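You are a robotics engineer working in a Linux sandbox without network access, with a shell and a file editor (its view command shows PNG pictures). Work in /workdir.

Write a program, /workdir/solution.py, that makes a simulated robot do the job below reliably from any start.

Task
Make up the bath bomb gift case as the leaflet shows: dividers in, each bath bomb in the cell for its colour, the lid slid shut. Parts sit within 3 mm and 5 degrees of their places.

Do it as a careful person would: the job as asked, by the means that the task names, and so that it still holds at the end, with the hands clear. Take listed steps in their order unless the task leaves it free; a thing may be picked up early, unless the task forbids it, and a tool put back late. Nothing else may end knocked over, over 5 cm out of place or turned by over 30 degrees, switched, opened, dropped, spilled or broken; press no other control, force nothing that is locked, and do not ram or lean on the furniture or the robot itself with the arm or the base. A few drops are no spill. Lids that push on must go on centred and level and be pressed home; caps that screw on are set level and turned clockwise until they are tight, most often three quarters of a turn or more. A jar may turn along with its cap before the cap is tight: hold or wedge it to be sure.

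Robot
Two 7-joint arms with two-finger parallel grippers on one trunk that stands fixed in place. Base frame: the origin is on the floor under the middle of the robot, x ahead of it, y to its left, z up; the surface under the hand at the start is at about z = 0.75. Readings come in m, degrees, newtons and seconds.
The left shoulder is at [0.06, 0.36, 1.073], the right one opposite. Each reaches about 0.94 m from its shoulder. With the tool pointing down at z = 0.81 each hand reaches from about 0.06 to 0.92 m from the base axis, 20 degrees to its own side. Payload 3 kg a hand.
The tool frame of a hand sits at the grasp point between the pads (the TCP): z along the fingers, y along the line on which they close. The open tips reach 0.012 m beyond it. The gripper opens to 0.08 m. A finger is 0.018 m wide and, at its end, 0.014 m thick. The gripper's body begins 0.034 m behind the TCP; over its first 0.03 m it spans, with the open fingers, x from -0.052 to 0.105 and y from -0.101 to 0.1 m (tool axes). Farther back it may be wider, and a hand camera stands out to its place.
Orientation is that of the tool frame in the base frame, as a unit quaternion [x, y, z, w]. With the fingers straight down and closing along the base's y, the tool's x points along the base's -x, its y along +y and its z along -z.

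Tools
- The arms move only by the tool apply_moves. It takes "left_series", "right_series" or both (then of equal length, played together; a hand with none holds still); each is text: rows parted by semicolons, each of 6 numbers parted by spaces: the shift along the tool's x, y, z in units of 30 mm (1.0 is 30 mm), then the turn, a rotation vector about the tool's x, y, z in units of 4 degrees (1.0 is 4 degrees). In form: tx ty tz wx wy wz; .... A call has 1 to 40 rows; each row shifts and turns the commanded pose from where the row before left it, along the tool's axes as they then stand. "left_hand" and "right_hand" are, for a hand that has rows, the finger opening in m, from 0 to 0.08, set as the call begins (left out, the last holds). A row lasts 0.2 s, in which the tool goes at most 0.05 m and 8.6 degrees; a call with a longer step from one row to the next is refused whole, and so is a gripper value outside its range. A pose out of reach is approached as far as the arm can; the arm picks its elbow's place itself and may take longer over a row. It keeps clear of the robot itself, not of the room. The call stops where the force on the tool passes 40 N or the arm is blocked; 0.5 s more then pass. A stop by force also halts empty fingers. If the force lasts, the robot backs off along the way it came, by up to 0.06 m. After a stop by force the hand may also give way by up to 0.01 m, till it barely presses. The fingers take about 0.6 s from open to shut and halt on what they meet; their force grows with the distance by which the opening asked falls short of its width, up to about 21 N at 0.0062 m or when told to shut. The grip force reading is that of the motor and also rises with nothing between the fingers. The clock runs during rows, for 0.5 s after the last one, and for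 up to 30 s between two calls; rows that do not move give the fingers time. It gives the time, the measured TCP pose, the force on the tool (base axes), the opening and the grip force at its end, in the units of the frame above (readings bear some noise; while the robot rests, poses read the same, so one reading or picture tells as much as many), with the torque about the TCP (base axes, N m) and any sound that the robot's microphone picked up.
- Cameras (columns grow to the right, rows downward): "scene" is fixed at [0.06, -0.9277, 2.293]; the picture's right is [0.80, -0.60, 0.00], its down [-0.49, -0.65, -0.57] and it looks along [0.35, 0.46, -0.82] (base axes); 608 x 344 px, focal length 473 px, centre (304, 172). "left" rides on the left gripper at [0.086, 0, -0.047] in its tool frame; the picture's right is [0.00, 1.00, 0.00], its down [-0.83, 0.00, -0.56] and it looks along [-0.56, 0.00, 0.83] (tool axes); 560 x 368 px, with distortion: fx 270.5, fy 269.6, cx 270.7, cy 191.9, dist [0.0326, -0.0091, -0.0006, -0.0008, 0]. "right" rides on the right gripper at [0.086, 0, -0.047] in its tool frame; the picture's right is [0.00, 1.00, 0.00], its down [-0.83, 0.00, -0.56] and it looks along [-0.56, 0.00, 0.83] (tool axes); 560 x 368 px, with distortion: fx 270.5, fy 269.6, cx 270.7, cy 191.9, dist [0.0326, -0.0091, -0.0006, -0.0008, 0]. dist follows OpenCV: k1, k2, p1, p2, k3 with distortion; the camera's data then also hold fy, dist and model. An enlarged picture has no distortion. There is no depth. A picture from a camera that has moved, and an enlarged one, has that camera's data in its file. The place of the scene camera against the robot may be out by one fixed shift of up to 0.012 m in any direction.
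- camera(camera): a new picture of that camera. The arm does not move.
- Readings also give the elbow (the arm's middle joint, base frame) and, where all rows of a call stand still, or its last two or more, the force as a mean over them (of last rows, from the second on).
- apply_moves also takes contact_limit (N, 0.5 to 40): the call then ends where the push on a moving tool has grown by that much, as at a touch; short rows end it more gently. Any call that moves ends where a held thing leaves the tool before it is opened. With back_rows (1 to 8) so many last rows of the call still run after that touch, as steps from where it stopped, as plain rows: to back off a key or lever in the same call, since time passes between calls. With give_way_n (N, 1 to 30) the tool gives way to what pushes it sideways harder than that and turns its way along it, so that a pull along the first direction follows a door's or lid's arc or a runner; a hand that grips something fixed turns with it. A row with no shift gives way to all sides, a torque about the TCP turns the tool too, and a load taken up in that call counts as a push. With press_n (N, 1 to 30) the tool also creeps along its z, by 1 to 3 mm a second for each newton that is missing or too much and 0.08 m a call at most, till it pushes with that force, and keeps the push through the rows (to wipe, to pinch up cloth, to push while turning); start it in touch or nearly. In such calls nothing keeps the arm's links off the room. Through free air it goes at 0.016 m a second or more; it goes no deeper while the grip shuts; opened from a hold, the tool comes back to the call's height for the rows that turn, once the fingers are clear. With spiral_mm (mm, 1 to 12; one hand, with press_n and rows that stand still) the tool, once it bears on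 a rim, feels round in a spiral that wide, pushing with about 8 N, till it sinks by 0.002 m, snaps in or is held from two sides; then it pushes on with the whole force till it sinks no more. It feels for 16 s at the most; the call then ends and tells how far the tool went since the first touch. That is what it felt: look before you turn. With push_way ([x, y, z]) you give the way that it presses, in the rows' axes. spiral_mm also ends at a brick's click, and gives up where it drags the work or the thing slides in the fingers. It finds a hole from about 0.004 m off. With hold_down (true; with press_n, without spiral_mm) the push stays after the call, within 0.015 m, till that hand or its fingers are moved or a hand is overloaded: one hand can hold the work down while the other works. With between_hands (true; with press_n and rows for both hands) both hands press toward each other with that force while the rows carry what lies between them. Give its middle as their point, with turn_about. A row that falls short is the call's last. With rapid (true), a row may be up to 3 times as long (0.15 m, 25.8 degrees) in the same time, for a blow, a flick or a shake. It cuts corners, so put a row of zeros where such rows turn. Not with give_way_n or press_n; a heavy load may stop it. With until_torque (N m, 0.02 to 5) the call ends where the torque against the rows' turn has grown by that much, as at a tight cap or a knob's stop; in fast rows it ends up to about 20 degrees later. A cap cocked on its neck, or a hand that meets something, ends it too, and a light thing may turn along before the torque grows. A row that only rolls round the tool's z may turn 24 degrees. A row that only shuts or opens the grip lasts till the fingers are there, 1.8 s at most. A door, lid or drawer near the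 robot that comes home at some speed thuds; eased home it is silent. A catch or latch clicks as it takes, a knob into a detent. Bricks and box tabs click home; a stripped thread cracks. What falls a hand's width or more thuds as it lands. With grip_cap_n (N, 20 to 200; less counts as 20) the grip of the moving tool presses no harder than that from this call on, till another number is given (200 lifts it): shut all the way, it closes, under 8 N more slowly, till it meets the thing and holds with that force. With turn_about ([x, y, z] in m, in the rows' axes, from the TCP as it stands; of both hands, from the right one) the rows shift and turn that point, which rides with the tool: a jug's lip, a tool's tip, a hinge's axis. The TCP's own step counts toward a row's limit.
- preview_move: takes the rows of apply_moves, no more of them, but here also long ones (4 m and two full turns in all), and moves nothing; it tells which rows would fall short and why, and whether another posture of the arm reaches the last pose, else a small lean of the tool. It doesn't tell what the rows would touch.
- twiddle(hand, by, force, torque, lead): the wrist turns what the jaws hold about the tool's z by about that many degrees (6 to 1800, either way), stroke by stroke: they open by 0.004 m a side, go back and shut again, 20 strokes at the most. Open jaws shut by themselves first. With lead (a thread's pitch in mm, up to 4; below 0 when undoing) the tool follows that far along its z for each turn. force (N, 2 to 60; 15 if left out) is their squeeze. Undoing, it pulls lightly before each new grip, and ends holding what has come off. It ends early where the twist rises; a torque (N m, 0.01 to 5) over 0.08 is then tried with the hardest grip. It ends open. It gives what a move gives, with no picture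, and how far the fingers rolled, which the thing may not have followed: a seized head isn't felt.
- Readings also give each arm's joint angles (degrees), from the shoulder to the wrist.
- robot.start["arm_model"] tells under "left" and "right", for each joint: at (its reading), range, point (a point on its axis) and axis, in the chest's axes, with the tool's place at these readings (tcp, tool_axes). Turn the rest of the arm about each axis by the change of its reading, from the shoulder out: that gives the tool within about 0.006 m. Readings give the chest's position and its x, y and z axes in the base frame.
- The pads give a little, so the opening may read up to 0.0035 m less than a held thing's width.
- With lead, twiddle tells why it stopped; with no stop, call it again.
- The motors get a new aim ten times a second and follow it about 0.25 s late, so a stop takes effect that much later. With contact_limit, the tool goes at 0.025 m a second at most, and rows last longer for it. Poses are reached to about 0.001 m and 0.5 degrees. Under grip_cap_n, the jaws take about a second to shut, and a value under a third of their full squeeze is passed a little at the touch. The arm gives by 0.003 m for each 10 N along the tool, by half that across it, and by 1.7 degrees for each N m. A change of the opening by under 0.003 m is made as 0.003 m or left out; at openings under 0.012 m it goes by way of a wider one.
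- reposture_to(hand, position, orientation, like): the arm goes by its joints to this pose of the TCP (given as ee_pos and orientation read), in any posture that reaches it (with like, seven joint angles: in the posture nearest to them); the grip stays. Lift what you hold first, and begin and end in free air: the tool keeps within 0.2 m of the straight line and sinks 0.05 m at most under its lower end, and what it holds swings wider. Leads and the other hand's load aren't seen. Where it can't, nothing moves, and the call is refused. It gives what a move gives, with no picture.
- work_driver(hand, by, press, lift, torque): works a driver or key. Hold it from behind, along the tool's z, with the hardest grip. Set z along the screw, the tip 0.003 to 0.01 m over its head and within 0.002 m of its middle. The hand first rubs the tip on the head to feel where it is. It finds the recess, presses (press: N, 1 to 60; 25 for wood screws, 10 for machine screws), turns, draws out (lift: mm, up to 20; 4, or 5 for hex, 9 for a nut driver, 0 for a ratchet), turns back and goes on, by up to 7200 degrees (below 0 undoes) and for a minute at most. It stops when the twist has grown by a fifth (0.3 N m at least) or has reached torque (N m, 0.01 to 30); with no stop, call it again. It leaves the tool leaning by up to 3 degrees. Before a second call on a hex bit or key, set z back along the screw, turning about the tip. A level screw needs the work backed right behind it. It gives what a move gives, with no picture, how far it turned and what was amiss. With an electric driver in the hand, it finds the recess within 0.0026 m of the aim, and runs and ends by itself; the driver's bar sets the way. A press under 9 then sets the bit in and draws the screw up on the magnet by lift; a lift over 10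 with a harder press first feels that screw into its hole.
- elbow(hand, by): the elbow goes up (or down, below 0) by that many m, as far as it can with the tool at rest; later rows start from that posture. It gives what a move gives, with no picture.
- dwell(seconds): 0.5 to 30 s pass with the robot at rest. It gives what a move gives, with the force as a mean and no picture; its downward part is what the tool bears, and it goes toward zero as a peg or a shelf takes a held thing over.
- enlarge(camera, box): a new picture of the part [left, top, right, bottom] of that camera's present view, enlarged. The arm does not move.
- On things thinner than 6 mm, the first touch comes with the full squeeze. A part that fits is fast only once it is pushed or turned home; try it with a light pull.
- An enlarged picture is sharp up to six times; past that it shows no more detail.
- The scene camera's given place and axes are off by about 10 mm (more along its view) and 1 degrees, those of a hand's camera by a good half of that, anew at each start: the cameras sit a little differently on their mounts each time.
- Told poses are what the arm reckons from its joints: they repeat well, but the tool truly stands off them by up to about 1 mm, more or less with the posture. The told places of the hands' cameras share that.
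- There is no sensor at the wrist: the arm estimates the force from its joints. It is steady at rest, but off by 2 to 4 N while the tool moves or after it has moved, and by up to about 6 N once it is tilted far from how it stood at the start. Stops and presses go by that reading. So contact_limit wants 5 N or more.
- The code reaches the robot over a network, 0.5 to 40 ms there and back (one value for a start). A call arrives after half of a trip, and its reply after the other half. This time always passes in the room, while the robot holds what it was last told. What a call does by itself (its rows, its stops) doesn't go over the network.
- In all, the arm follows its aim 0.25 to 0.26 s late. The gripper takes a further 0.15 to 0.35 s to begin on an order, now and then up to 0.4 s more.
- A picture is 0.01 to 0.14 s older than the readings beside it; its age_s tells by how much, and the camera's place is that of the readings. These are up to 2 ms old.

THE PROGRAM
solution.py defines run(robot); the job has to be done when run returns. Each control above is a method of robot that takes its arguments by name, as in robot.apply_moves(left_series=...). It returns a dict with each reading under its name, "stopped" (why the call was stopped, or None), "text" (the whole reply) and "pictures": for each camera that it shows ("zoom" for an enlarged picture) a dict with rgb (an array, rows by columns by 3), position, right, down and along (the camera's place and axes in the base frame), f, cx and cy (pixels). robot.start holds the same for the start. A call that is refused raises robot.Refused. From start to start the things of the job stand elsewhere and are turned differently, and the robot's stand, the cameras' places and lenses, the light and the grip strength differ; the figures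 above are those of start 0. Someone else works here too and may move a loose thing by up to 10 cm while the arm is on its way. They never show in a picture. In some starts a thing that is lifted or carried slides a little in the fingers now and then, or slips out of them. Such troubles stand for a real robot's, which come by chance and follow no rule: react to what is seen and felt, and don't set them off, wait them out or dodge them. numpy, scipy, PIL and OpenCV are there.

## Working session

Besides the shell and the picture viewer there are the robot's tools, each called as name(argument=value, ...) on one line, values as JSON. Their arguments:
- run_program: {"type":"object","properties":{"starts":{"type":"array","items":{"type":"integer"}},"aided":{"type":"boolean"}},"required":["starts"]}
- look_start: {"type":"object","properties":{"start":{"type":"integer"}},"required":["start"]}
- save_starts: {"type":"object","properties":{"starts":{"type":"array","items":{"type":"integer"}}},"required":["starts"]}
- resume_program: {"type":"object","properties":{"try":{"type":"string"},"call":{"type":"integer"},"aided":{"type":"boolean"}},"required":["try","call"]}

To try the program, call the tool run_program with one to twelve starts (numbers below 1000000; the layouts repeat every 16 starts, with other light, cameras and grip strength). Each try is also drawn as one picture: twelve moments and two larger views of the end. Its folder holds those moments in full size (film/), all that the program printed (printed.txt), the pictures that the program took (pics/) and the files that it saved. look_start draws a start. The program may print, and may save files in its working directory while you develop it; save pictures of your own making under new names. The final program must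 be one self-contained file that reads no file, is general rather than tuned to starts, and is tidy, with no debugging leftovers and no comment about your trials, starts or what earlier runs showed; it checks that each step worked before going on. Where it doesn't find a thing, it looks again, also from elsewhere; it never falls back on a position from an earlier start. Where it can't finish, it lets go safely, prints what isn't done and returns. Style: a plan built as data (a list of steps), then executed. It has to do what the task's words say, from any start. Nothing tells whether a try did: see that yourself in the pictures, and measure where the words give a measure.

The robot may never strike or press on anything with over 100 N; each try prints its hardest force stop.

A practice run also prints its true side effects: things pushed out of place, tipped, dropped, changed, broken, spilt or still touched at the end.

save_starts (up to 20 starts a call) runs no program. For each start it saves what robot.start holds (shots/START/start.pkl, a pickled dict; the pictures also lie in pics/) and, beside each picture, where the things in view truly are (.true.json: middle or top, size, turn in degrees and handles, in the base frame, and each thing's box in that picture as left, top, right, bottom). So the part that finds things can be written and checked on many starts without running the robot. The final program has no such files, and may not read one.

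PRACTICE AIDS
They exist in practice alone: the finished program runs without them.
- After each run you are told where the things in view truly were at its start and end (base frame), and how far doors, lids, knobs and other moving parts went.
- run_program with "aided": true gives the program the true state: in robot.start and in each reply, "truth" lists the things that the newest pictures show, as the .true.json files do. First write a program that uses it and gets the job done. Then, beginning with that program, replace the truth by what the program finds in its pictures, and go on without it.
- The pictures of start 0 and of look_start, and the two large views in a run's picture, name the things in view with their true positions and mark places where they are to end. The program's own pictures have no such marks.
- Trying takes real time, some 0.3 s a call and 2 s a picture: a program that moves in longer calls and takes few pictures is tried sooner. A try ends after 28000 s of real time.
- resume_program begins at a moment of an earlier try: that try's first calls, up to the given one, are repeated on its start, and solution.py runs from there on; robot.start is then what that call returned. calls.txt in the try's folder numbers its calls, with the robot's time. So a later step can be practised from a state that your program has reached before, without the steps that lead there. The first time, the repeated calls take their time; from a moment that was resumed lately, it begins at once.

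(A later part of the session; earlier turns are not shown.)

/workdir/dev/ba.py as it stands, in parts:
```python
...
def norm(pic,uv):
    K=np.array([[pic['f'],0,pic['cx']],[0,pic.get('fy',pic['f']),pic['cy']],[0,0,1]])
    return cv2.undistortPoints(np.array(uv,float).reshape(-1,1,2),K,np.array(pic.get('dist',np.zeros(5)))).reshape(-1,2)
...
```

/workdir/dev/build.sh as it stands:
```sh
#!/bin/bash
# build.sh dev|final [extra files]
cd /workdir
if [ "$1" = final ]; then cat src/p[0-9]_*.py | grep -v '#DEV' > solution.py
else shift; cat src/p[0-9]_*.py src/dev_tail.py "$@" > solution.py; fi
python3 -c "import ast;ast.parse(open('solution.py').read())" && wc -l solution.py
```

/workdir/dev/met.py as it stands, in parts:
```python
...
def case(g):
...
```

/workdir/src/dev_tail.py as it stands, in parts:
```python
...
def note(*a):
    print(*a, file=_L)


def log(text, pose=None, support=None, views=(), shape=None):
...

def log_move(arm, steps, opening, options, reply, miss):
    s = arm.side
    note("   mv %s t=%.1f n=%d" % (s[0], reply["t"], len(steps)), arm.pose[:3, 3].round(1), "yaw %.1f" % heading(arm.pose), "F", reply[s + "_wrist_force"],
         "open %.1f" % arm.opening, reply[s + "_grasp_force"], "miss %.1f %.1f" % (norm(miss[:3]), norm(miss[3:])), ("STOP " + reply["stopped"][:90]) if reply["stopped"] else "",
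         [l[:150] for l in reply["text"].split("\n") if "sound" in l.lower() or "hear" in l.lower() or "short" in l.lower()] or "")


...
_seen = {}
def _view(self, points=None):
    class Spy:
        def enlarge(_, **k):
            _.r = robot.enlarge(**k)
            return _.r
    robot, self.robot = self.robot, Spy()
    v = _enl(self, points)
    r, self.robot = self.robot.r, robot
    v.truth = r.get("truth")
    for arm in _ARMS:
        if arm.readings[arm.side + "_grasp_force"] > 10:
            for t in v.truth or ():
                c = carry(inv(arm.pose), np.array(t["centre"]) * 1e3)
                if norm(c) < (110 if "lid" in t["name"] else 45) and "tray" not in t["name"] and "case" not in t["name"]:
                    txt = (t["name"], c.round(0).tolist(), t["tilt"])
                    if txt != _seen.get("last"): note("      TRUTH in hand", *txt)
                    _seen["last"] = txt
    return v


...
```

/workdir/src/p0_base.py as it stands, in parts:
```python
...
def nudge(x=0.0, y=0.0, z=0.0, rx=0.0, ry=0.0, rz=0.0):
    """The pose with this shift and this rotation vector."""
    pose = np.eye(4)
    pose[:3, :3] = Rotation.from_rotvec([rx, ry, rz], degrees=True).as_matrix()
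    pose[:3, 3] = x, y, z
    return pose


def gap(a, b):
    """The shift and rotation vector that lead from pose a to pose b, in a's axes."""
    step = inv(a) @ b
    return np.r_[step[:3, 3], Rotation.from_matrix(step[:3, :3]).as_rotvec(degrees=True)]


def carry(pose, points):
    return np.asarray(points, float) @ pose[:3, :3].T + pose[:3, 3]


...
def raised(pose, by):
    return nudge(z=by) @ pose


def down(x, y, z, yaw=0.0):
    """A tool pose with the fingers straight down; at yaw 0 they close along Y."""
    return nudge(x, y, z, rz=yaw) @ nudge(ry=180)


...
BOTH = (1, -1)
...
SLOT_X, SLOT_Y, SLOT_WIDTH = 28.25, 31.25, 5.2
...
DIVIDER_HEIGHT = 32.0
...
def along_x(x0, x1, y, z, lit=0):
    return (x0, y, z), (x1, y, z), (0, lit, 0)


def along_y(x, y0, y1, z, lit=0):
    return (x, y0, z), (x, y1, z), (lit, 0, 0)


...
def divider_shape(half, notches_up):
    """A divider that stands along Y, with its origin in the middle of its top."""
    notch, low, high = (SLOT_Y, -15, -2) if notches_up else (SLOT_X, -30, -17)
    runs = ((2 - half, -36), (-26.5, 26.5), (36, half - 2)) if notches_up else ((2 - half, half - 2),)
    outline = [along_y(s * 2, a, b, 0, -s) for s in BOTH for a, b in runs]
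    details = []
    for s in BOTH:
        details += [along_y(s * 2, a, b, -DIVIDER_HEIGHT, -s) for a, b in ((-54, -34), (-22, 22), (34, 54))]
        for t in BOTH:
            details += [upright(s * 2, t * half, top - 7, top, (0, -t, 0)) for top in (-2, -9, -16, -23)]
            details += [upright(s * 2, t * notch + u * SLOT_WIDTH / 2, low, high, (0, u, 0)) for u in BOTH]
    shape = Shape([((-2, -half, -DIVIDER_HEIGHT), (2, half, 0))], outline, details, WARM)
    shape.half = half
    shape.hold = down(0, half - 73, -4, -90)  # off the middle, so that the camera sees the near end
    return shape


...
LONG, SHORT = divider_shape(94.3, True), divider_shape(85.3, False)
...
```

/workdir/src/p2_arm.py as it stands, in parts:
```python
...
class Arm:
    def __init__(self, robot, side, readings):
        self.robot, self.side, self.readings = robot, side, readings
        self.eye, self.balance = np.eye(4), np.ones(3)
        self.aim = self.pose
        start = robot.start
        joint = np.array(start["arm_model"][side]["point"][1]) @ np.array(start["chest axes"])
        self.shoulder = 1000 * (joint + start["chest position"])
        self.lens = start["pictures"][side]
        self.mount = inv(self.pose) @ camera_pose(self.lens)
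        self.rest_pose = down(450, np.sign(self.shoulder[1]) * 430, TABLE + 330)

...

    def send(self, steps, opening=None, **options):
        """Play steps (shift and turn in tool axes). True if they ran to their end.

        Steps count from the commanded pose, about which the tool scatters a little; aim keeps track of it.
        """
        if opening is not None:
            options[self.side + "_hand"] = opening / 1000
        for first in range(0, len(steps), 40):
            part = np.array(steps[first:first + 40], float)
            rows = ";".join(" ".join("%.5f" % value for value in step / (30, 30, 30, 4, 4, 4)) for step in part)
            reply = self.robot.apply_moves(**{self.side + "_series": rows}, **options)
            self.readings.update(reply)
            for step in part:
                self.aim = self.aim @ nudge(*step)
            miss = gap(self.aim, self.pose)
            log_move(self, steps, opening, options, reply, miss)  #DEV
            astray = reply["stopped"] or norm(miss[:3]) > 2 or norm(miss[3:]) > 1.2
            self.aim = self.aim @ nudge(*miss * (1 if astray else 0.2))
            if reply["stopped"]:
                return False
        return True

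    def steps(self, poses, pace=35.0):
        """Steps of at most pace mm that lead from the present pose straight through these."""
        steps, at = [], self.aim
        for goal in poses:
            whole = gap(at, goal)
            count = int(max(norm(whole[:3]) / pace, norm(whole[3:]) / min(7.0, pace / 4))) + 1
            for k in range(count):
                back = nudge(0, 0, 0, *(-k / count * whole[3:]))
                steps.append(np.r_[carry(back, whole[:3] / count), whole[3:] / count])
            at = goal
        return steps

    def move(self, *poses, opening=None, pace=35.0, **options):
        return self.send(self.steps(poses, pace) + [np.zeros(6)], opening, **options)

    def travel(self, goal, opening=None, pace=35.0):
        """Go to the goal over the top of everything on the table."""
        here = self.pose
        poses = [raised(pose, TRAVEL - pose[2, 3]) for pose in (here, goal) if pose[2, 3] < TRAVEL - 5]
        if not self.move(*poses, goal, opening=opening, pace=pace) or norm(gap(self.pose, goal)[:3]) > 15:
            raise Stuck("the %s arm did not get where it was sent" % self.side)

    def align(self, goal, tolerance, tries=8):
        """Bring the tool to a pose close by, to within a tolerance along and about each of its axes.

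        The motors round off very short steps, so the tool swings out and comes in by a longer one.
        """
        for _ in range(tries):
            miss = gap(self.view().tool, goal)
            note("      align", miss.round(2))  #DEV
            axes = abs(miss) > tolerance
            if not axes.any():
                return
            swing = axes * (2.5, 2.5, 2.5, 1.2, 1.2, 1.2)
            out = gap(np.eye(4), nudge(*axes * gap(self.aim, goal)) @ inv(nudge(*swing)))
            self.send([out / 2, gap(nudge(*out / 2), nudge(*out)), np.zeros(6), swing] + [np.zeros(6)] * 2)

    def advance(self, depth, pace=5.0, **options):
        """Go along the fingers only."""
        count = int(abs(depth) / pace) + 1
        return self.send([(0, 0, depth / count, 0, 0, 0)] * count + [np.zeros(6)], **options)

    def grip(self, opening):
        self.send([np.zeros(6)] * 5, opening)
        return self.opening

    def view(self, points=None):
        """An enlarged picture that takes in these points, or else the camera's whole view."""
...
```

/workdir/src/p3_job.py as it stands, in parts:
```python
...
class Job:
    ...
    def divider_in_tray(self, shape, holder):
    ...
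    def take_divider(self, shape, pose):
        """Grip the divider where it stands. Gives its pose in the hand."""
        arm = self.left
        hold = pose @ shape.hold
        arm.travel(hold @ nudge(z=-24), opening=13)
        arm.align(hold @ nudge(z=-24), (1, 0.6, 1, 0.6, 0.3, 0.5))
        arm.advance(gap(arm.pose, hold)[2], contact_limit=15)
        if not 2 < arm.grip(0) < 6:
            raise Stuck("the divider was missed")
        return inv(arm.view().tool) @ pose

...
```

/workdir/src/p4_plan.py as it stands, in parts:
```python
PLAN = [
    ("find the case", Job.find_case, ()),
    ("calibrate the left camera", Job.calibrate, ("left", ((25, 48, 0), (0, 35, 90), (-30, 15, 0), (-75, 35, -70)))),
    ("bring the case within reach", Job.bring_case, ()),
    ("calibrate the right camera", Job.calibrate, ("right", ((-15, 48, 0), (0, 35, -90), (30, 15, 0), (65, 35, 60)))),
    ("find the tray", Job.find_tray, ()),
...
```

run_program(starts=[20], aided=true)

```text
start 20: the program ran to its end; ended at 262 s after 306 calls; force stops 0; side effects: none; picture: runs/015_start20/film.png
truly, at the start (base frame, m): wooden gift case middle [0.727, 0.113, 0.781], turned -105.0 degrees; long divider middle [0.776, 0.397, 0.77], turned -91.0 degrees; short divider middle [0.832, 0.396, 0.77], turned -91.0 degrees; long divider middle [0.748, 0.398, 0.77], turned -91.0 degrees; short divider middle [0.804, 0.396, 0.77], turned -91.0 degrees; pink bath bomb middle [0.591, -0.081, 0.78], turned -87.0 degrees; pink bath bomb middle [0.595, -0.147, 0.78], turned -87.0 degrees; yellow bath bomb middle [0.599, -0.212, 0.78], turned -87.0 degrees; blue bath bomb middle [0.657, -0.077, 0.78], turned -87.0 degrees; yellow bath bomb middle [0.629,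 -0.312, 0.772], turned 105.0 degrees; pink bath bomb middle [0.665, -0.208, 0.78], turned -87.0 degrees; blue bath bomb middle [0.723, -0.073, 0.78], turned -87.0 degrees; blue bath bomb middle [0.727, -0.139, 0.78], turned -87.0 degrees; yellow bath bomb middle [0.748, -0.31, 0.772], turned -159.0 degrees; sliding lid middle [0.632, 0.403, 0.782], turned -91.0 degrees; white kit tray middle [0.661, -0.143, 0.759], turned -87.0 degrees
truly, at the end (base frame, m): wooden gift case middle [0.727, 0.113, 0.781], turned -105.0 degrees; long divider middle [0.776, 0.397, 0.77], turned -91.0 degrees; short divider middle [0.832, 0.396, 0.77], turned -91.0 degrees; long divider middle [0.748, 0.398, 0.77], turned -91.0 degrees; short divider middle [0.804, 0.396, 0.77], turned -91.0 degrees; pink bath bomb middle [0.591, -0.081, 0.78], turned -87.0 degrees; pink bath bomb middle [0.595, -0.147, 0.78], turned -87.0 degrees; yellow bath bomb middle [0.599, -0.212, 0.78], turned -87.0 degrees; blue bath bomb middle [0.657, -0.077, 0.78], turned -87.0 degrees; yellow bath bomb middle [0.629, -0.312, 0.772], turned 105.0 degrees; pink bath bomb middle [0.665, -0.208, 0.78], turned -87.0 degrees; blue bath bomb middle [0.723, -0.073, 0.78], turned -87.0 degrees; blue bath bomb middle [0.727, -0.139, 0.78], turned -87.0 degrees; yellow bath bomb middle [0.748, -0.31, 0.772], turned -159.0 degrees; sliding lid middle [0.632, 0.403, 0.782], turned -91.0 degrees; grey kit tray middle [0.692, 0.399, 0.761], turned -91.0 degrees
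[ 86.1   -0.4  -47.6  -26.75 -26.82  87.01]
[]
small 1 0 y [-0.1 -0.1 -0.4 -0.5 -0.5 -0.9 -0.4 -1.  -1.1 -1.1] rz [ 0.    0.01  0.01  0.    0.01 -0.01 -0.01 -0.01 -0.01 -0.01] sd x 0.17
small 0 1 y [-1.  -1.2 -1.2 -1.3 -1.3 -1.1 -1.1 -1.1 -1.3 -1.4] rz [-0.26 -0.12 -0.14 -0.15 -0.27 -0.1  -0.14  0.   -0.22 -0.23] sd x 0.10
small 1 1 y [-1.1 -1.1 -0.8 -1.  -0.5 -0.1 -0.3 -0.3  0.1  0.1] rz [-0.11 -0.11 -0.24 -0.09 -0.15 -0.15 -0.03 -0.05 -0.12 -0.18] sd x 0.17
small1 1 0 y [ 0.1  0.1 -0.2 -0.2 -0.2 -0.2 -0.2 -0.2 -0.   0.1] rz [-0.18 -0.18 -0.18 -0.18 -0.18 -0.18 -0.18 -0.18 -0.19 -0.19] sd x 0.11
small1 0 1 y [-0.   0.   0.3  0.2  0.1  0.1  0.1  0.1 -0.3 -0.4] rz [-0.21 -0.23 -0.21 -0.24 -0.26 -0.28 -0.3  -0.31 -0.34 -0.36] sd x 0.07
small1 1 1 y [-0.4 -0.4  0.   0.2  0.2  0.2 -0.2  0.2  0.2  0.1] rz [-0.2  -0.22 -0.25 -0.27 -0.29 -0.3  -0.31 -0.33 -0.34 -0.33] sd x 0.23
mid 1 0 y [-0.  -0.2 -0.4 -0.  -0.1 -0.2 -0.1 -0.3  0.4  0.5] rz [-0.33 -0.33 -0.33 -0.33 -0.33 -0.33 -0.33 -0.33 -0.34 -0.34] sd x 0.22
mid 0 1 y [0.5 0.4 0.5 0.4 0.1 0.2 0.  0.  0.  0.1] rz [-0.37 -0.39 -0.41 -0.43 -0.11 -0.09 -0.15 -0.09 -0.15 -0.12] sd x 0.12
mid 1 1 y [-0.4 -0.4  0.  -0.1  0.1 -0.  -0.2 -0.3 -0.2 -0.1] rz [-0.4  -0.43 -0.08 -0.11 -0.13 -0.2  -0.19 -0.07 -0.13 -0.41] sd x 0.26
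mid_nz3 1 0 y [-0.  -0.5  0.1 -0.  -0.3 -0.1 -0.  -0.1 -0.4  0.2] rz [-0.42 -0.41 -0.41 -0.42 -0.41 -0.41 -0.41 -0.41 -0.41 -0.41] sd x 0.20
mid_nz3 0 1 y [0.2 0.3 0.2 0.2 0.3 0.3 0.2 0.2 0.2 0.2] rz [-0.41 -0.41 -0.42 -0.44 -0.18  0.1  -0.19 -0.07 -0.22 -0.06] sd x 0.09
mid_nz3 1 1 y [-0.1 -0.  -0.2  0.3  0.1 -0.   0.1  0.   0.1  0. ] rz [-0.19 -0.21 -0.21 -0.22 -0.11 -0.26 -0.27 -0.15 -0.17 -0.13] sd x 0.24
big 1 0 y [-0.5  0.   0.  -0.1  0.4 -0.6 -0.2 -0.3 -0.3 -0.2] rz [-0.13 -0.13 -0.13 -0.14 -0.13 -0.14 -0.14 -0.14 -0.14 -0.15] sd x 0.25
big 0 1 y [ 0.1  0.1 -0.3 -0.2 -0.2  0.2  0.2  0.3  0.3  0.2] rz [-0.18 -0.16 -0.26 -0.31 -0.23 -0.16 -0.33 -0.32 -0.38 -0.07] sd x 0.16
big 1 1 y [ 0.1 -0.2 -0.3 -0.1 -0.3 -0.1 -0.  -0.5 -0.5 -0. ] rz [ 0.09 -0.3  -0.36 -0.17 -0.18 -0.17 -0.3  -0.38 -0.01 -0.12] sd x 0.36
```

```bash
cd /workdir; python3 - <<'E'
p='src/p2_arm.py'; s=open(p).read()
s=s.replace("        self.aim = self.pose\n","")
a=s.index('    def send('); b=s.index('    def steps(')
s=s[:a]+'''    def send(self, steps, opening=None, **options):
        """Play steps (shift and turn in tool axes). True if they ran to their end."""
        if opening is not None:
            options[self.side + "_hand"] = opening / 1000
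        rows = [" ".join("%.5f" % value for value in np.divide(step, (30, 30, 30, 4, 4, 4))) for step in steps]
        for first in range(0, len(rows), 40):
            reply = self.robot.apply_moves(**{self.side + "_series": ";".join(rows[first:first + 40])}, **options)
            self.readings.update(reply)
            log_move(self, steps, opening, options, reply)  #DEV
            if reply["stopped"]:
                return False
        return True

'''+s[b:]
s=s.replace("steps, at = [], self.aim","steps, at = [], self.pose")
a=s.index('    def align('); b=s.index('    def advance(')
s=s[:a]+'''    def align(self, goal, tolerance):
        """Bring the tool to a pose close by, to within a tolerance along and about each of its axes.

        The motors round off very short steps, so the tool swings out and comes back, each time by
        another length, until it lands well.
        """
        for length in (3.0, 4.1, 2.6, 3.6, 4.6, 2.8, 3.3, 4.3, 2.4, 3.8, 3.1, 4.8):
            miss = gap(self.view().tool, goal)
            note("      align", miss.round(2))  #DEV
            axes = abs(miss) > tolerance
            if not axes.any():
                return
            swing = axes * length * (1, 1, 1, 0.45, 0.45, 0.45)
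            step = axes * miss * np.where(abs(miss) > (0.8, 0.8, 0.8, 0.4, 0.4, 0.4), 0.9, 0.5)
            self.send([gap(np.eye(4), nudge(*step) @ inv(nudge(*swing))), np.zeros(6), swing] + [np.zeros(6)] * 2)

'''+s[b:]
open(p,'w').write(s)
p='src/p3_job.py'; s=open(p).read()
s=s.replace("arm.aim","arm.pose")
open(p,'w').write(s)
p='src/dev_tail.py'; s=open(p).read()
s=s.replace("reply, miss):","reply):").replace(' "miss %.1f %.1f" % (norm(miss[:3]), norm(miss[3:])),','')
s=s.replace('''                    if txt != _seen.get("last"): note("      TRUTH in hand", *txt)
                    _seen["last"] = txt''','''                    if abs(c[1]) > 20 and "divider" in t["name"]: continue
                    last = _seen.get("last")
                    if last is None or last[0] != txt[0] or norm(np.subtract(last[1], txt[1])) > 2.2 or abs(last[2] - txt[2]) > 1:
                        note("      TRUTH in hand", *txt)
                        _seen["last"] = txt
                    v.held_truth = (c, t["tilt"])''')
s=s.replace('''    v.truth = r.get("truth")
''','''    v.truth = r.get("truth")
    v.held_truth = None
''')
open(p,'w').write(s)
p='src/p0_base.py'; s=open(p).read()
s=s.replace("down(0, half - 73, -4, -90)","down(0, half - 73, -8, -90)")
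s=s.replace('''    details = []
    for s in BOTH:
        details += [along_y(s * 2, a, b, -DIV''','''    details = []
    for s in BOTH:
        details += [along_x(-1.6, 1.6, s * y, z) for y, z in ((half - 1.2, 0), (half, -1.2), (half, 1.2 - DIVIDER_HEIGHT))]
        details += [along_y(s * 2, a, b, -DIV''')
open(p,'w').write(s)
E
cat > dev/x3.py <<'E'
def collect(job, shape, holder, x, y, yaw):
    arm = job.left
    rng = np.random.default_rng(int(job.case[0, 3] * 100) + holder)
    seat = nudge(x, y, 37, rz=yaw)
    for k in range(2):
        pose = job.divider_in_tray(shape, holder)
        big = rng.random() < 0.4
        off = np.eye(4) if k == 0 else nudge(rng.uniform(-3, 3), 0, -rng.uniform(0, 10 if big else 4), ry=rng.uniform(-1, 1) * (9 if big else 3))
        nominal = shape.hold
        shape.hold = nominal @ off
        held = job.take_divider(shape, pose)
        shape.hold = nominal
        at = arm.view().tool
        def shot(where):
            v = arm.view(carry(arm.pose @ inv(nominal), [(s * 10, yy, 0) for s in BOTH for yy in (shape.half + 16, 22)]))
            v.held = held
            log("shot %s %s %d" % (where, "long" if shape is LONG else "short", k), v.tool @ held, None, [v], shape)
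        shot("start")
        arm.move(raised(arm.pose, 110), pace=12)
        shot("tray")
        arm.travel(raised(job.case @ seat @ nominal, 105), pace=25)
        arm.move(raised(job.case @ seat @ nominal, 88), pace=15)
        shot("case")
        arm.move(raised(arm.pose, 20), raised(at, 110), raised(at, 60), pace=25)
        arm.align(raised(at, 60), (1, 0.6, 99, 0.3, 0.5, 0.3)) if k == 0 else None
        arm.move(raised(at, 22), pace=8, contact_limit=12)
        arm.align(raised(at, 22), (99, 0.25, 99, 99, 99, 0.12))
        arm.advance(gap(arm.pose, at)[2], pace=3, contact_limit=12)
        note("back", gap(arm.pose, at).round(1))
        arm.grip(12)
        arm.advance(-35, pace=12)
PLAN[3:] = PLAN[4:6] + [("a", collect, (LONG, 56, SLOT_X, 0, 0)), ("b", collect, (LONG, 84, -SLOT_X, 0, 0)), ("c", collect, (SHORT, 112, 0, -SLOT_Y, 90))]
E
dev/build.sh dev dev/x3.py
```

```text
1045 solution.py
```

run_program(starts=[16,17,18,20,21,22,26,27], aided=true)

```text
start 16: the program ran to its end; ended at 246 s after 202 calls; force stops 0; side effects: none; picture: runs/016_start16/film.png
truly, at the start (base frame, m): wooden gift case middle [0.753, -0.115, 0.781], turned -90.0 degrees; long divider middle [0.769, 0.165, 0.77], turned -90.0 degrees; short divider middle [0.825, 0.165, 0.77], turned -90.0 degrees; long divider middle [0.741, 0.165, 0.77], turned -90.0 degrees; short divider middle [0.797, 0.165, 0.77], turned -90.0 degrees; pink bath bomb middle [0.585, -0.283, 0.78], turned -90.0 degrees; pink bath bomb middle [0.584, -0.349, 0.78], turned -90.0 degrees; yellow bath bomb middle [0.584, -0.415, 0.78], turned -90.0 degrees; blue bath bomb middle [0.651, -0.283, 0.78], turned -90.0 degrees; yellow bath bomb middle [0.65, -0.349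, 0.78], turned -90.0 degrees; pink bath bomb middle [0.65, -0.415, 0.78], turned -90.0 degrees; blue bath bomb middle [0.717, -0.283, 0.78], turned -90.0 degrees; blue bath bomb middle [0.716, -0.415, 0.78], turned 153.0 degrees; yellow bath bomb middle [0.689, -0.52, 0.772], turned 134.0 degrees; sliding lid middle [0.625, 0.168, 0.782], turned -90.0 degrees; white kit tray middle [0.65, -0.349, 0.759], turned -90.0 degrees
truly, at the end (base frame, m): wooden gift case middle [0.659, -0.116, 0.781], turned -90.0 degrees; long divider middle [0.737, 0.165, 0.77], turned -90.0 degrees; short divider middle [0.793, 0.164, 0.77], turned -90.0 degrees; long divider middle [0.709, 0.165, 0.77], turned -90.0 degrees; short divider middle [0.764, 0.165, 0.77], turned -91.0 degrees; pink bath bomb middle [0.585, -0.283, 0.78], turned -90.0 degrees; pink bath bomb middle [0.584, -0.349, 0.78], turned -90.0 degrees; yellow bath bomb middle [0.584, -0.415, 0.78], turned -90.0 degrees; blue bath bomb middle [0.651, -0.283, 0.78], turned -90.0 degrees; yellow bath bomb middle [0.65, -0.349, 0.78], turned -90.0 degrees; pink bath bomb middle [0.65, -0.415, 0.78], turned -90.0 degrees; blue bath bomb middle [0.717, -0.283, 0.78], turned -90.0 degrees; blue bath bomb middle [0.716, -0.415, 0.78], turned 153.0 degrees; yellow bath bomb middle [0.689, -0.52, 0.772], turned 134.0 degrees; sliding lid middle [0.592, 0.168, 0.782], turned -90.0 degrees; white kit tray middle [0.65, -0.349, 0.759], turned -90.0 degrees

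start 17: the program ran to its end; ended at 226 s after 192 calls; force stops 0; side effects: none; picture: runs/016_start17/film.png
truly, at the start (base frame, m): wooden gift case middle [0.662, 0.092, 0.781], turned -92.0 degrees; long divider middle [0.716, 0.358, 0.77], turned -93.0 degrees; short divider middle [0.771, 0.355, 0.77], turned -93.0 degrees; long divider middle [0.688, 0.359, 0.77], turned -93.0 degrees; short divider middle [0.743, 0.357, 0.77], turned -93.0 degrees; pink bath bomb middle [0.513, -0.076, 0.78], turned -92.0 degrees; pink bath bomb middle [0.511, -0.142, 0.78], turned -92.0 degrees; yellow bath bomb middle [0.508, -0.208, 0.78], turned -92.0 degrees; blue bath bomb middle [0.579, -0.078, 0.78], turned -92.0 degrees; yellow bath bomb middle [0.576, -0.144, 0.78], turned -92.0 degrees; pink bath bomb middle [0.567, -0.289, 0.772], turned -28.0 degrees; blue bath bomb middle [0.645, -0.081, 0.78], turned -92.0 degrees; blue bath bomb middle [0.642, -0.147, 0.78], turned -92.0 degrees; yellow bath bomb middle [0.64, -0.213, 0.78], turned -92.0 degrees; sliding lid middle [0.572, 0.367, 0.782], turned -93.0 degrees; grey kit tray middle [0.632, 0.362, 0.761], turned -93.0 degrees
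truly, at the end (base frame, m): wooden gift case middle [0.637, 0.092, 0.781], turned -90.0 degrees; long divider middle [0.681, 0.359, 0.77], turned -92.0 degrees; short divider middle [0.737, 0.357, 0.77], turned -92.0 degrees; long divider middle [0.653, 0.359, 0.77], turned -92.0 degrees; short divider middle [0.709, 0.355, 0.77], turned -92.0 degrees; pink bath bomb middle [0.513, -0.076, 0.78], turned -92.0 degrees; pink bath bomb middle [0.511, -0.142, 0.78], turned -92.0 degrees; yellow bath bomb middle [0.508, -0.208, 0.78], turned -92.0 degrees; blue bath bomb middle [0.579, -0.078, 0.78], turned -92.0 degrees; yellow bath bomb middle [0.576, -0.144, 0.78], turned -92.0 degrees; pink bath bomb middle [0.567, -0.289, 0.772], turned -28.0 degrees; blue bath bomb middle [0.645, -0.081, 0.78], turned -92.0 degrees; blue bath bomb middle [0.642, -0.147, 0.78], turned -92.0 degrees; yellow bath bomb middle [0.64, -0.213, 0.78], turned -92.0 degrees; sliding lid middle [0.537, 0.367, 0.782], turned -92.0 degrees; grey kit tray middle [0.597, 0.362, 0.761], turned -92.0 degrees

start 18: the program ran to its end; ended at 236 s after 198 calls; force stops 0; side effects: none; picture: runs/016_start18/film.png
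truly, at the start (base frame, m): wooden gift case middle [0.76, 0.016, 0.781], turned -88.0 degrees; long divider middle [0.769, 0.265, 0.77], turned -90.0 degrees; short divider middle [0.825, 0.265, 0.77], turned -90.0 degrees; long divider middle [0.741, 0.265, 0.77], turned -90.0 degrees; short divider middle [0.797, 0.265, 0.77], turned -90.0 degrees; pink bath bomb middle [0.603, -0.178, 0.78], turned -89.0 degrees; pink bath bomb middle [0.605, -0.244, 0.78], turned -89.0 degrees; yellow bath bomb middle [0.606, -0.31, 0.78], turned -89.0 degrees; blue bath bomb middle [0.669, -0.177, 0.78], turned -89.0 degrees; yellow bath bomb middle [0.616, -0.412, 0.772], turned 32.0 degrees; pink bath bomb middle [0.734, -0.409, 0.772], turned -75.0 degrees; blue bath bomb middle [0.735, -0.175, 0.78], turned -89.0 degrees; blue bath bomb middle [0.737, -0.241, 0.78], turned -89.0 degrees; yellow bath bomb middle [0.738, -0.307, 0.78], turned -89.0 degrees; sliding lid middle [0.625, 0.268, 0.782], turned -90.0 degrees; grey kit tray middle [0.685, 0.265, 0.761], turned -90.0 degrees
truly, at the end (base frame, m): wooden gift case middle [0.694, 0.017, 0.781], turned -89.0 degrees; long divider middle [0.735, 0.265, 0.77], turned -90.0 degrees; short divider middle [0.791, 0.265, 0.77], turned -90.0 degrees; long divider middle [0.707, 0.263, 0.77], turned -90.0 degrees; short divider middle [0.762, 0.268, 0.77], turned -89.0 degrees; pink bath bomb middle [0.603, -0.178, 0.78], turned -89.0 degrees; pink bath bomb middle [0.605, -0.244, 0.78], turned -89.0 degrees; yellow bath bomb middle [0.606, -0.31, 0.78], turned -89.0 degrees; blue bath bomb middle [0.669, -0.177, 0.78], turned -89.0 degrees; yellow bath bomb middle [0.616, -0.412, 0.772], turned 32.0 degrees;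 pink bath bomb middle [0.734, -0.409, 0.772], turned -75.0 degrees; blue bath bomb middle [0.735, -0.175, 0.78], turned -89.0 degrees; blue bath bomb middle [0.737, -0.241, 0.78], turned -89.0 degrees; yellow bath bomb middle [0.738, -0.307, 0.78], turned -89.0 degrees; sliding lid middle [0.591, 0.267, 0.782], turned -90.0 degrees; grey kit tray middle [0.651, 0.265, 0.761], turned -90.0 degrees

start 20: the program ran to its end; ended at 177 s after 145 calls; force stops 0; side effects: none; picture: runs/016_start20/film.png
truly, at the start (base frame, m): wooden gift case middle [0.727, 0.113, 0.781], turned -105.0 degrees; long divider middle [0.776, 0.397, 0.77], turned -91.0 degrees; short divider middle [0.832, 0.396, 0.77], turned -91.0 degrees; long divider middle [0.748, 0.398, 0.77], turned -91.0 degrees; short divider middle [0.804, 0.396, 0.77], turned -91.0 degrees; pink bath bomb middle [0.591, -0.081, 0.78], turned -87.0 degrees; pink bath bomb middle [0.595, -0.147, 0.78], turned -87.0 degrees; yellow bath bomb middle [0.599, -0.212, 0.78], turned -87.0 degrees; blue bath bomb middle [0.657, -0.077, 0.78], turned -87.0 degrees; yellow bath bomb middle [0.629, -0.312, 0.772], turned 105.0 degrees; pink bath bomb middle [0.665, -0.208, 0.78], turned -87.0 degrees; blue bath bomb middle [0.723, -0.073, 0.78], turned -87.0 degrees; blue bath bomb middle [0.727, -0.139, 0.78], turned -87.0 degrees; yellow bath bomb middle [0.748, -0.31, 0.772], turned -159.0 degrees; sliding lid middle [0.632, 0.403, 0.782], turned -91.0 degrees; white kit tray middle [0.661, -0.143, 0.759], turned -87.0 degrees
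truly, at the end (base frame, m): wooden gift case middle [0.622, 0.113, 0.781], turned -90.0 degrees; long divider middle [0.736, 0.395, 0.77], turned -91.0 degrees; short divider middle [0.79, 0.396, 0.77], turned -91.0 degrees; long divider middle [0.707, 0.396, 0.77], turned -91.0 degrees; short divider middle [0.762, 0.397, 0.77], turned -91.0 degrees; pink bath bomb middle [0.591, -0.081, 0.78], turned -87.0 degrees; pink bath bomb middle [0.595, -0.147, 0.78], turned -87.0 degrees; yellow bath bomb middle [0.599, -0.212, 0.78], turned -87.0 degrees; blue bath bomb middle [0.657, -0.077, 0.78], turned -87.0 degrees; yellow bath bomb middle [0.629, -0.312, 0.772], turned 105.0 degrees; pink bath bomb middle [0.665, -0.208, 0.78], turned -87.0 degrees; blue bath bomb middle [0.723, -0.073, 0.78], turned -87.0 degrees; blue bath bomb middle [0.727, -0.139, 0.78], turned -87.0 degrees; yellow bath bomb middle [0.748, -0.31, 0.772], turned -159.0 degrees; sliding lid middle [0.593, 0.403, 0.782], turned -91.0 degrees; grey kit tray middle [0.651, 0.399, 0.761], turned -91.0 degrees
not done: c the divider is not in its holder

start 21: the program ran to its end; ended at 253 s after 218 calls; force stops 0; side effects: none; picture: runs/016_start21/film.png
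truly, at the start (base frame, m): wooden gift case middle [0.724, 0.061, 0.781], turned -90.0 degrees; long divider middle [0.773, 0.333, 0.77], turned -88.0 degrees; short divider middle [0.829, 0.334, 0.77], turned -88.0 degrees; long divider middle [0.745, 0.332, 0.77], turned -88.0 degrees; short divider middle [0.801, 0.333, 0.77], turned -88.0 degrees; pink bath bomb middle [0.593, -0.12, 0.78], turned -94.0 degrees; pink bath bomb middle [0.589, -0.186, 0.78], turned -94.0 degrees; yellow bath bomb middle [0.585, -0.252, 0.78], turned -94.0 degrees; blue bath bomb middle [0.659, -0.124, 0.78], turned -94.0 degrees; yellow bath bomb middle [0.655, -0.19, 0.78], turned -94.0 degrees; pink bath bomb middle [0.715, -0.358, 0.772], turned -122.0 degrees; blue bath bomb middle [0.725, -0.128, 0.78], turned -94.0 degrees; blue bath bomb middle [0.72, -0.194, 0.78], turned -94.0 degrees; yellow bath bomb middle [0.716, -0.26, 0.78], turned -94.0 degrees; sliding lid middle [0.629, 0.331, 0.782], turned -88.0 degrees; white kit tray middle [0.655, -0.19, 0.759], turned -94.0 degrees
truly, at the end (base frame, m): wooden gift case middle [0.663, 0.061, 0.781], turned -90.0 degrees; long divider middle [0.74, 0.332, 0.77], turned -89.0 degrees; short divider middle [0.795, 0.334, 0.77], turned -89.0 degrees; long divider middle [0.711, 0.332, 0.77], turned -89.0 degrees; short divider middle [0.767, 0.333, 0.77], turned -89.0 degrees; pink bath bomb middle [0.593, -0.12, 0.78], turned -94.0 degrees; pink bath bomb middle [0.589, -0.186, 0.78], turned -94.0 degrees; yellow bath bomb middle [0.585, -0.252, 0.78], turned -94.0 degrees; blue bath bomb middle [0.659, -0.124, 0.78], turned -94.0 degrees; yellow bath bomb middle [0.655, -0.19, 0.78], turned -94.0 degrees; pink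 bath bomb middle [0.715, -0.358, 0.772], turned -122.0 degrees; blue bath bomb middle [0.725, -0.128, 0.78], turned -94.0 degrees; blue bath bomb middle [0.72, -0.194, 0.78], turned -94.0 degrees; yellow bath bomb middle [0.716, -0.26, 0.78], turned -94.0 degrees; sliding lid middle [0.595, 0.331, 0.782], turned -89.0 degrees; grey kit tray middle [0.655, 0.33, 0.761], turned -89.0 degrees

start 22: the program ran to its end; ended at 198 s after 173 calls; force stops 0; side effects: none; picture: runs/016_start22/film.png
truly, at the start (base frame, m): wooden gift case middle [0.595, -0.041, 0.781], turned -91.0 degrees; long divider middle [0.676, 0.214, 0.77], turned -89.0 degrees; short divider middle [0.732, 0.215, 0.77], turned -89.0 degrees; long divider middle [0.648, 0.214, 0.77], turned -89.0 degrees; short divider middle [0.704, 0.215, 0.77], turned -89.0 degrees; pink bath bomb middle [0.492, -0.226, 0.78], turned -87.0 degrees; pink bath bomb middle [0.495, -0.292, 0.78], turned -87.0 degrees; yellow bath bomb middle [0.499, -0.358, 0.78], turned -87.0 degrees; blue bath bomb middle [0.558, -0.223, 0.78], turned -87.0 degrees; yellow bath bomb middle [0.574, -0.473, 0.772], turned 66.0 degrees; pink bath bomb middle [0.564, -0.355, 0.78], turned -87.0 degrees; blue bath bomb middle [0.624, -0.22, 0.78], turned -87.0 degrees; blue bath bomb middle [0.627, -0.286, 0.78], turned -87.0 degrees; yellow bath bomb middle [0.63, -0.352, 0.78], turned -87.0 degrees; sliding lid middle [0.532, 0.214, 0.782], turned -89.0 degrees; white kit tray middle [0.561, -0.289, 0.759], turned -87.0 degrees
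truly, at the end (base frame, m): wooden gift case middle [0.595, -0.041, 0.781], turned -91.0 degrees; long divider middle [0.642, 0.216, 0.77], turned -88.0 degrees; short divider middle [0.699, 0.216, 0.77], turned -88.0 degrees; long divider middle [0.614, 0.216, 0.77], turned -88.0 degrees; short divider middle [0.595, -0.067, 0.757], turned -28.0 degrees; pink bath bomb middle [0.492, -0.226, 0.78], turned -87.0 degrees; pink bath bomb middle [0.495, -0.292, 0.78], turned -87.0 degrees; yellow bath bomb middle [0.499, -0.358, 0.78], turned -87.0 degrees; blue bath bomb middle [0.558, -0.223, 0.78], turned -87.0 degrees; yellow bath bomb middle [0.574, -0.473, 0.772], turned 66.0 degrees; pink bath bomb middle [0.564, -0.355, 0.78], turned -87.0 degrees; blue bath bomb middle [0.624, -0.22, 0.78], turned -87.0 degrees; blue bath bomb middle [0.627, -0.286, 0.78], turned -87.0 degrees; yellow bath bomb middle [0.63, -0.352, 0.78], turned -87.0 degrees; sliding lid middle [0.499, 0.213, 0.782], turned -88.0 degrees; white kit tray middle [0.561, -0.289, 0.759], turned -87.0 degrees
not done: c the left arm did not get where it was sent

start 26: the program ran to its end; ended at 231 s after 194 calls; force stops 0; side effects: none; picture: runs/016_start26/film.png
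truly, at the start (base frame, m): wooden gift case middle [0.802, -0.096, 0.781], turned -92.0 degrees; long divider middle [0.869, 0.165, 0.77], turned -90.0 degrees; short divider middle [0.925, 0.165, 0.77], turned -90.0 degrees; long divider middle [0.841, 0.165, 0.77], turned -90.0 degrees; short divider middle [0.897, 0.165, 0.77], turned -90.0 degrees; pink bath bomb middle [0.648, -0.281, 0.78], turned -89.0 degrees; pink bath bomb middle [0.649, -0.347, 0.78], turned -89.0 degrees; yellow bath bomb middle [0.651, -0.413, 0.78], turned -89.0 degrees; blue bath bomb middle [0.714, -0.28, 0.78], turned -89.0 degrees; yellow bath bomb middle [0.715, -0.346, 0.78], turned -89.0 degrees; pink bath bomb middle [0.725, -0.493, 0.772], turned -154.0 degrees; blue bath bomb middle [0.78, -0.278, 0.78], turned -89.0 degrees; blue bath bomb middle [0.781, -0.344, 0.78], turned -89.0 degrees; yellow bath bomb middle [0.849, -0.512, 0.772], turned 169.0 degrees; sliding lid middle [0.725, 0.168, 0.782], turned -90.0 degrees; grey kit tray middle [0.785, 0.165, 0.761], turned -90.0 degrees
truly, at the end (base frame, m): wooden gift case middle [0.674, -0.096, 0.781], turned -90.0 degrees; long divider middle [0.776, 0.165, 0.77], turned -90.0 degrees; short divider middle [0.832, 0.166, 0.77], turned -90.0 degrees; long divider middle [0.748, 0.165, 0.77], turned -90.0 degrees; short divider middle [0.804, 0.164, 0.77], turned -90.0 degrees; pink bath bomb middle [0.648, -0.281, 0.78], turned -89.0 degrees; pink bath bomb middle [0.649, -0.347, 0.78], turned -89.0 degrees; yellow bath bomb middle [0.651, -0.413, 0.78], turned -89.0 degrees; blue bath bomb middle [0.714, -0.28, 0.78], turned -89.0 degrees; yellow bath bomb middle [0.715, -0.346, 0.78], turned -89.0 degrees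; pink bath bomb middle [0.725, -0.493, 0.772], turned -154.0 degrees; blue bath bomb middle [0.78, -0.278, 0.78], turned -89.0 degrees; blue bath bomb middle [0.781, -0.344, 0.78], turned -89.0 degrees; yellow bath bomb middle [0.849, -0.512, 0.772], turned 169.0 degrees; sliding lid middle [0.632, 0.168, 0.782], turned -90.0 degrees; white kit tray middle [0.715, -0.346, 0.759], turned -89.0 degrees

start 27: the program ran to its end; ended at 214 s after 179 calls; force stops 0; side effects: none; picture: runs/016_start27/film.png
truly, at the start (base frame, m): wooden gift case middle [0.596, 0.107, 0.781], turned -84.0 degrees; long divider middle [0.669, 0.365, 0.77], turned -90.0 degrees; short divider middle [0.725, 0.365, 0.77], turned -90.0 degrees; long divider middle [0.641, 0.365, 0.77], turned -90.0 degrees; short divider middle [0.697, 0.365, 0.77], turned -90.0 degrees; pink bath bomb middle [0.479, -0.084, 0.78], turned -90.0 degrees; pink bath bomb middle [0.479, -0.15, 0.78], turned -90.0 degrees; yellow bath bomb middle [0.479, -0.216, 0.78], turned -90.0 degrees; blue bath bomb middle [0.545, -0.084, 0.78], turned -90.0 degrees; yellow bath bomb middle [0.545, -0.15, 0.78], turned -90.0 degrees; pink bath bomb middle [0.545, -0.216, 0.78], turned -90.0 degrees; blue bath bomb middle [0.611, -0.084, 0.78], turned -90.0 degrees; blue bath bomb middle [0.611, -0.15, 0.78], turned -90.0 degrees; yellow bath bomb middle [0.639, -0.302, 0.772], turned 48.0 degrees; sliding lid middle [0.525, 0.367, 0.782], turned -90.0 degrees; grey kit tray middle [0.585, 0.365, 0.761], turned -90.0 degrees
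truly, at the end (base frame, m): wooden gift case middle [0.596, 0.107, 0.781], turned -84.0 degrees; long divider middle [0.634, 0.365, 0.77], turned -89.0 degrees; short divider middle [0.69, 0.366, 0.77], turned -89.0 degrees; long divider middle [0.606, 0.365, 0.77], turned -90.0 degrees; short divider middle [0.662, 0.365, 0.77], turned -89.0 degrees; pink bath bomb middle [0.479, -0.084, 0.78], turned -90.0 degrees; pink bath bomb middle [0.479, -0.15, 0.78], turned -90.0 degrees; yellow bath bomb middle [0.479, -0.216, 0.78], turned -90.0 degrees; blue bath bomb middle [0.545, -0.084, 0.78], turned -90.0 degrees; yellow bath bomb middle [0.545, -0.15, 0.78], turned -90.0 degrees; pink bath bomb middle [0.545, -0.216, 0.78], turned -90.0 degrees; blue bath bomb middle [0.611, -0.084, 0.78], turned -90.0 degrees; blue bath bomb middle [0.611, -0.15, 0.78], turned -90.0 degrees; yellow bath bomb middle [0.639, -0.302, 0.772], turned 48.0 degrees; sliding lid middle [0.49, 0.365, 0.782], turned -89.0 degrees; grey kit tray middle [0.55, 0.364, 0.761], turned -89.0 degrees
```

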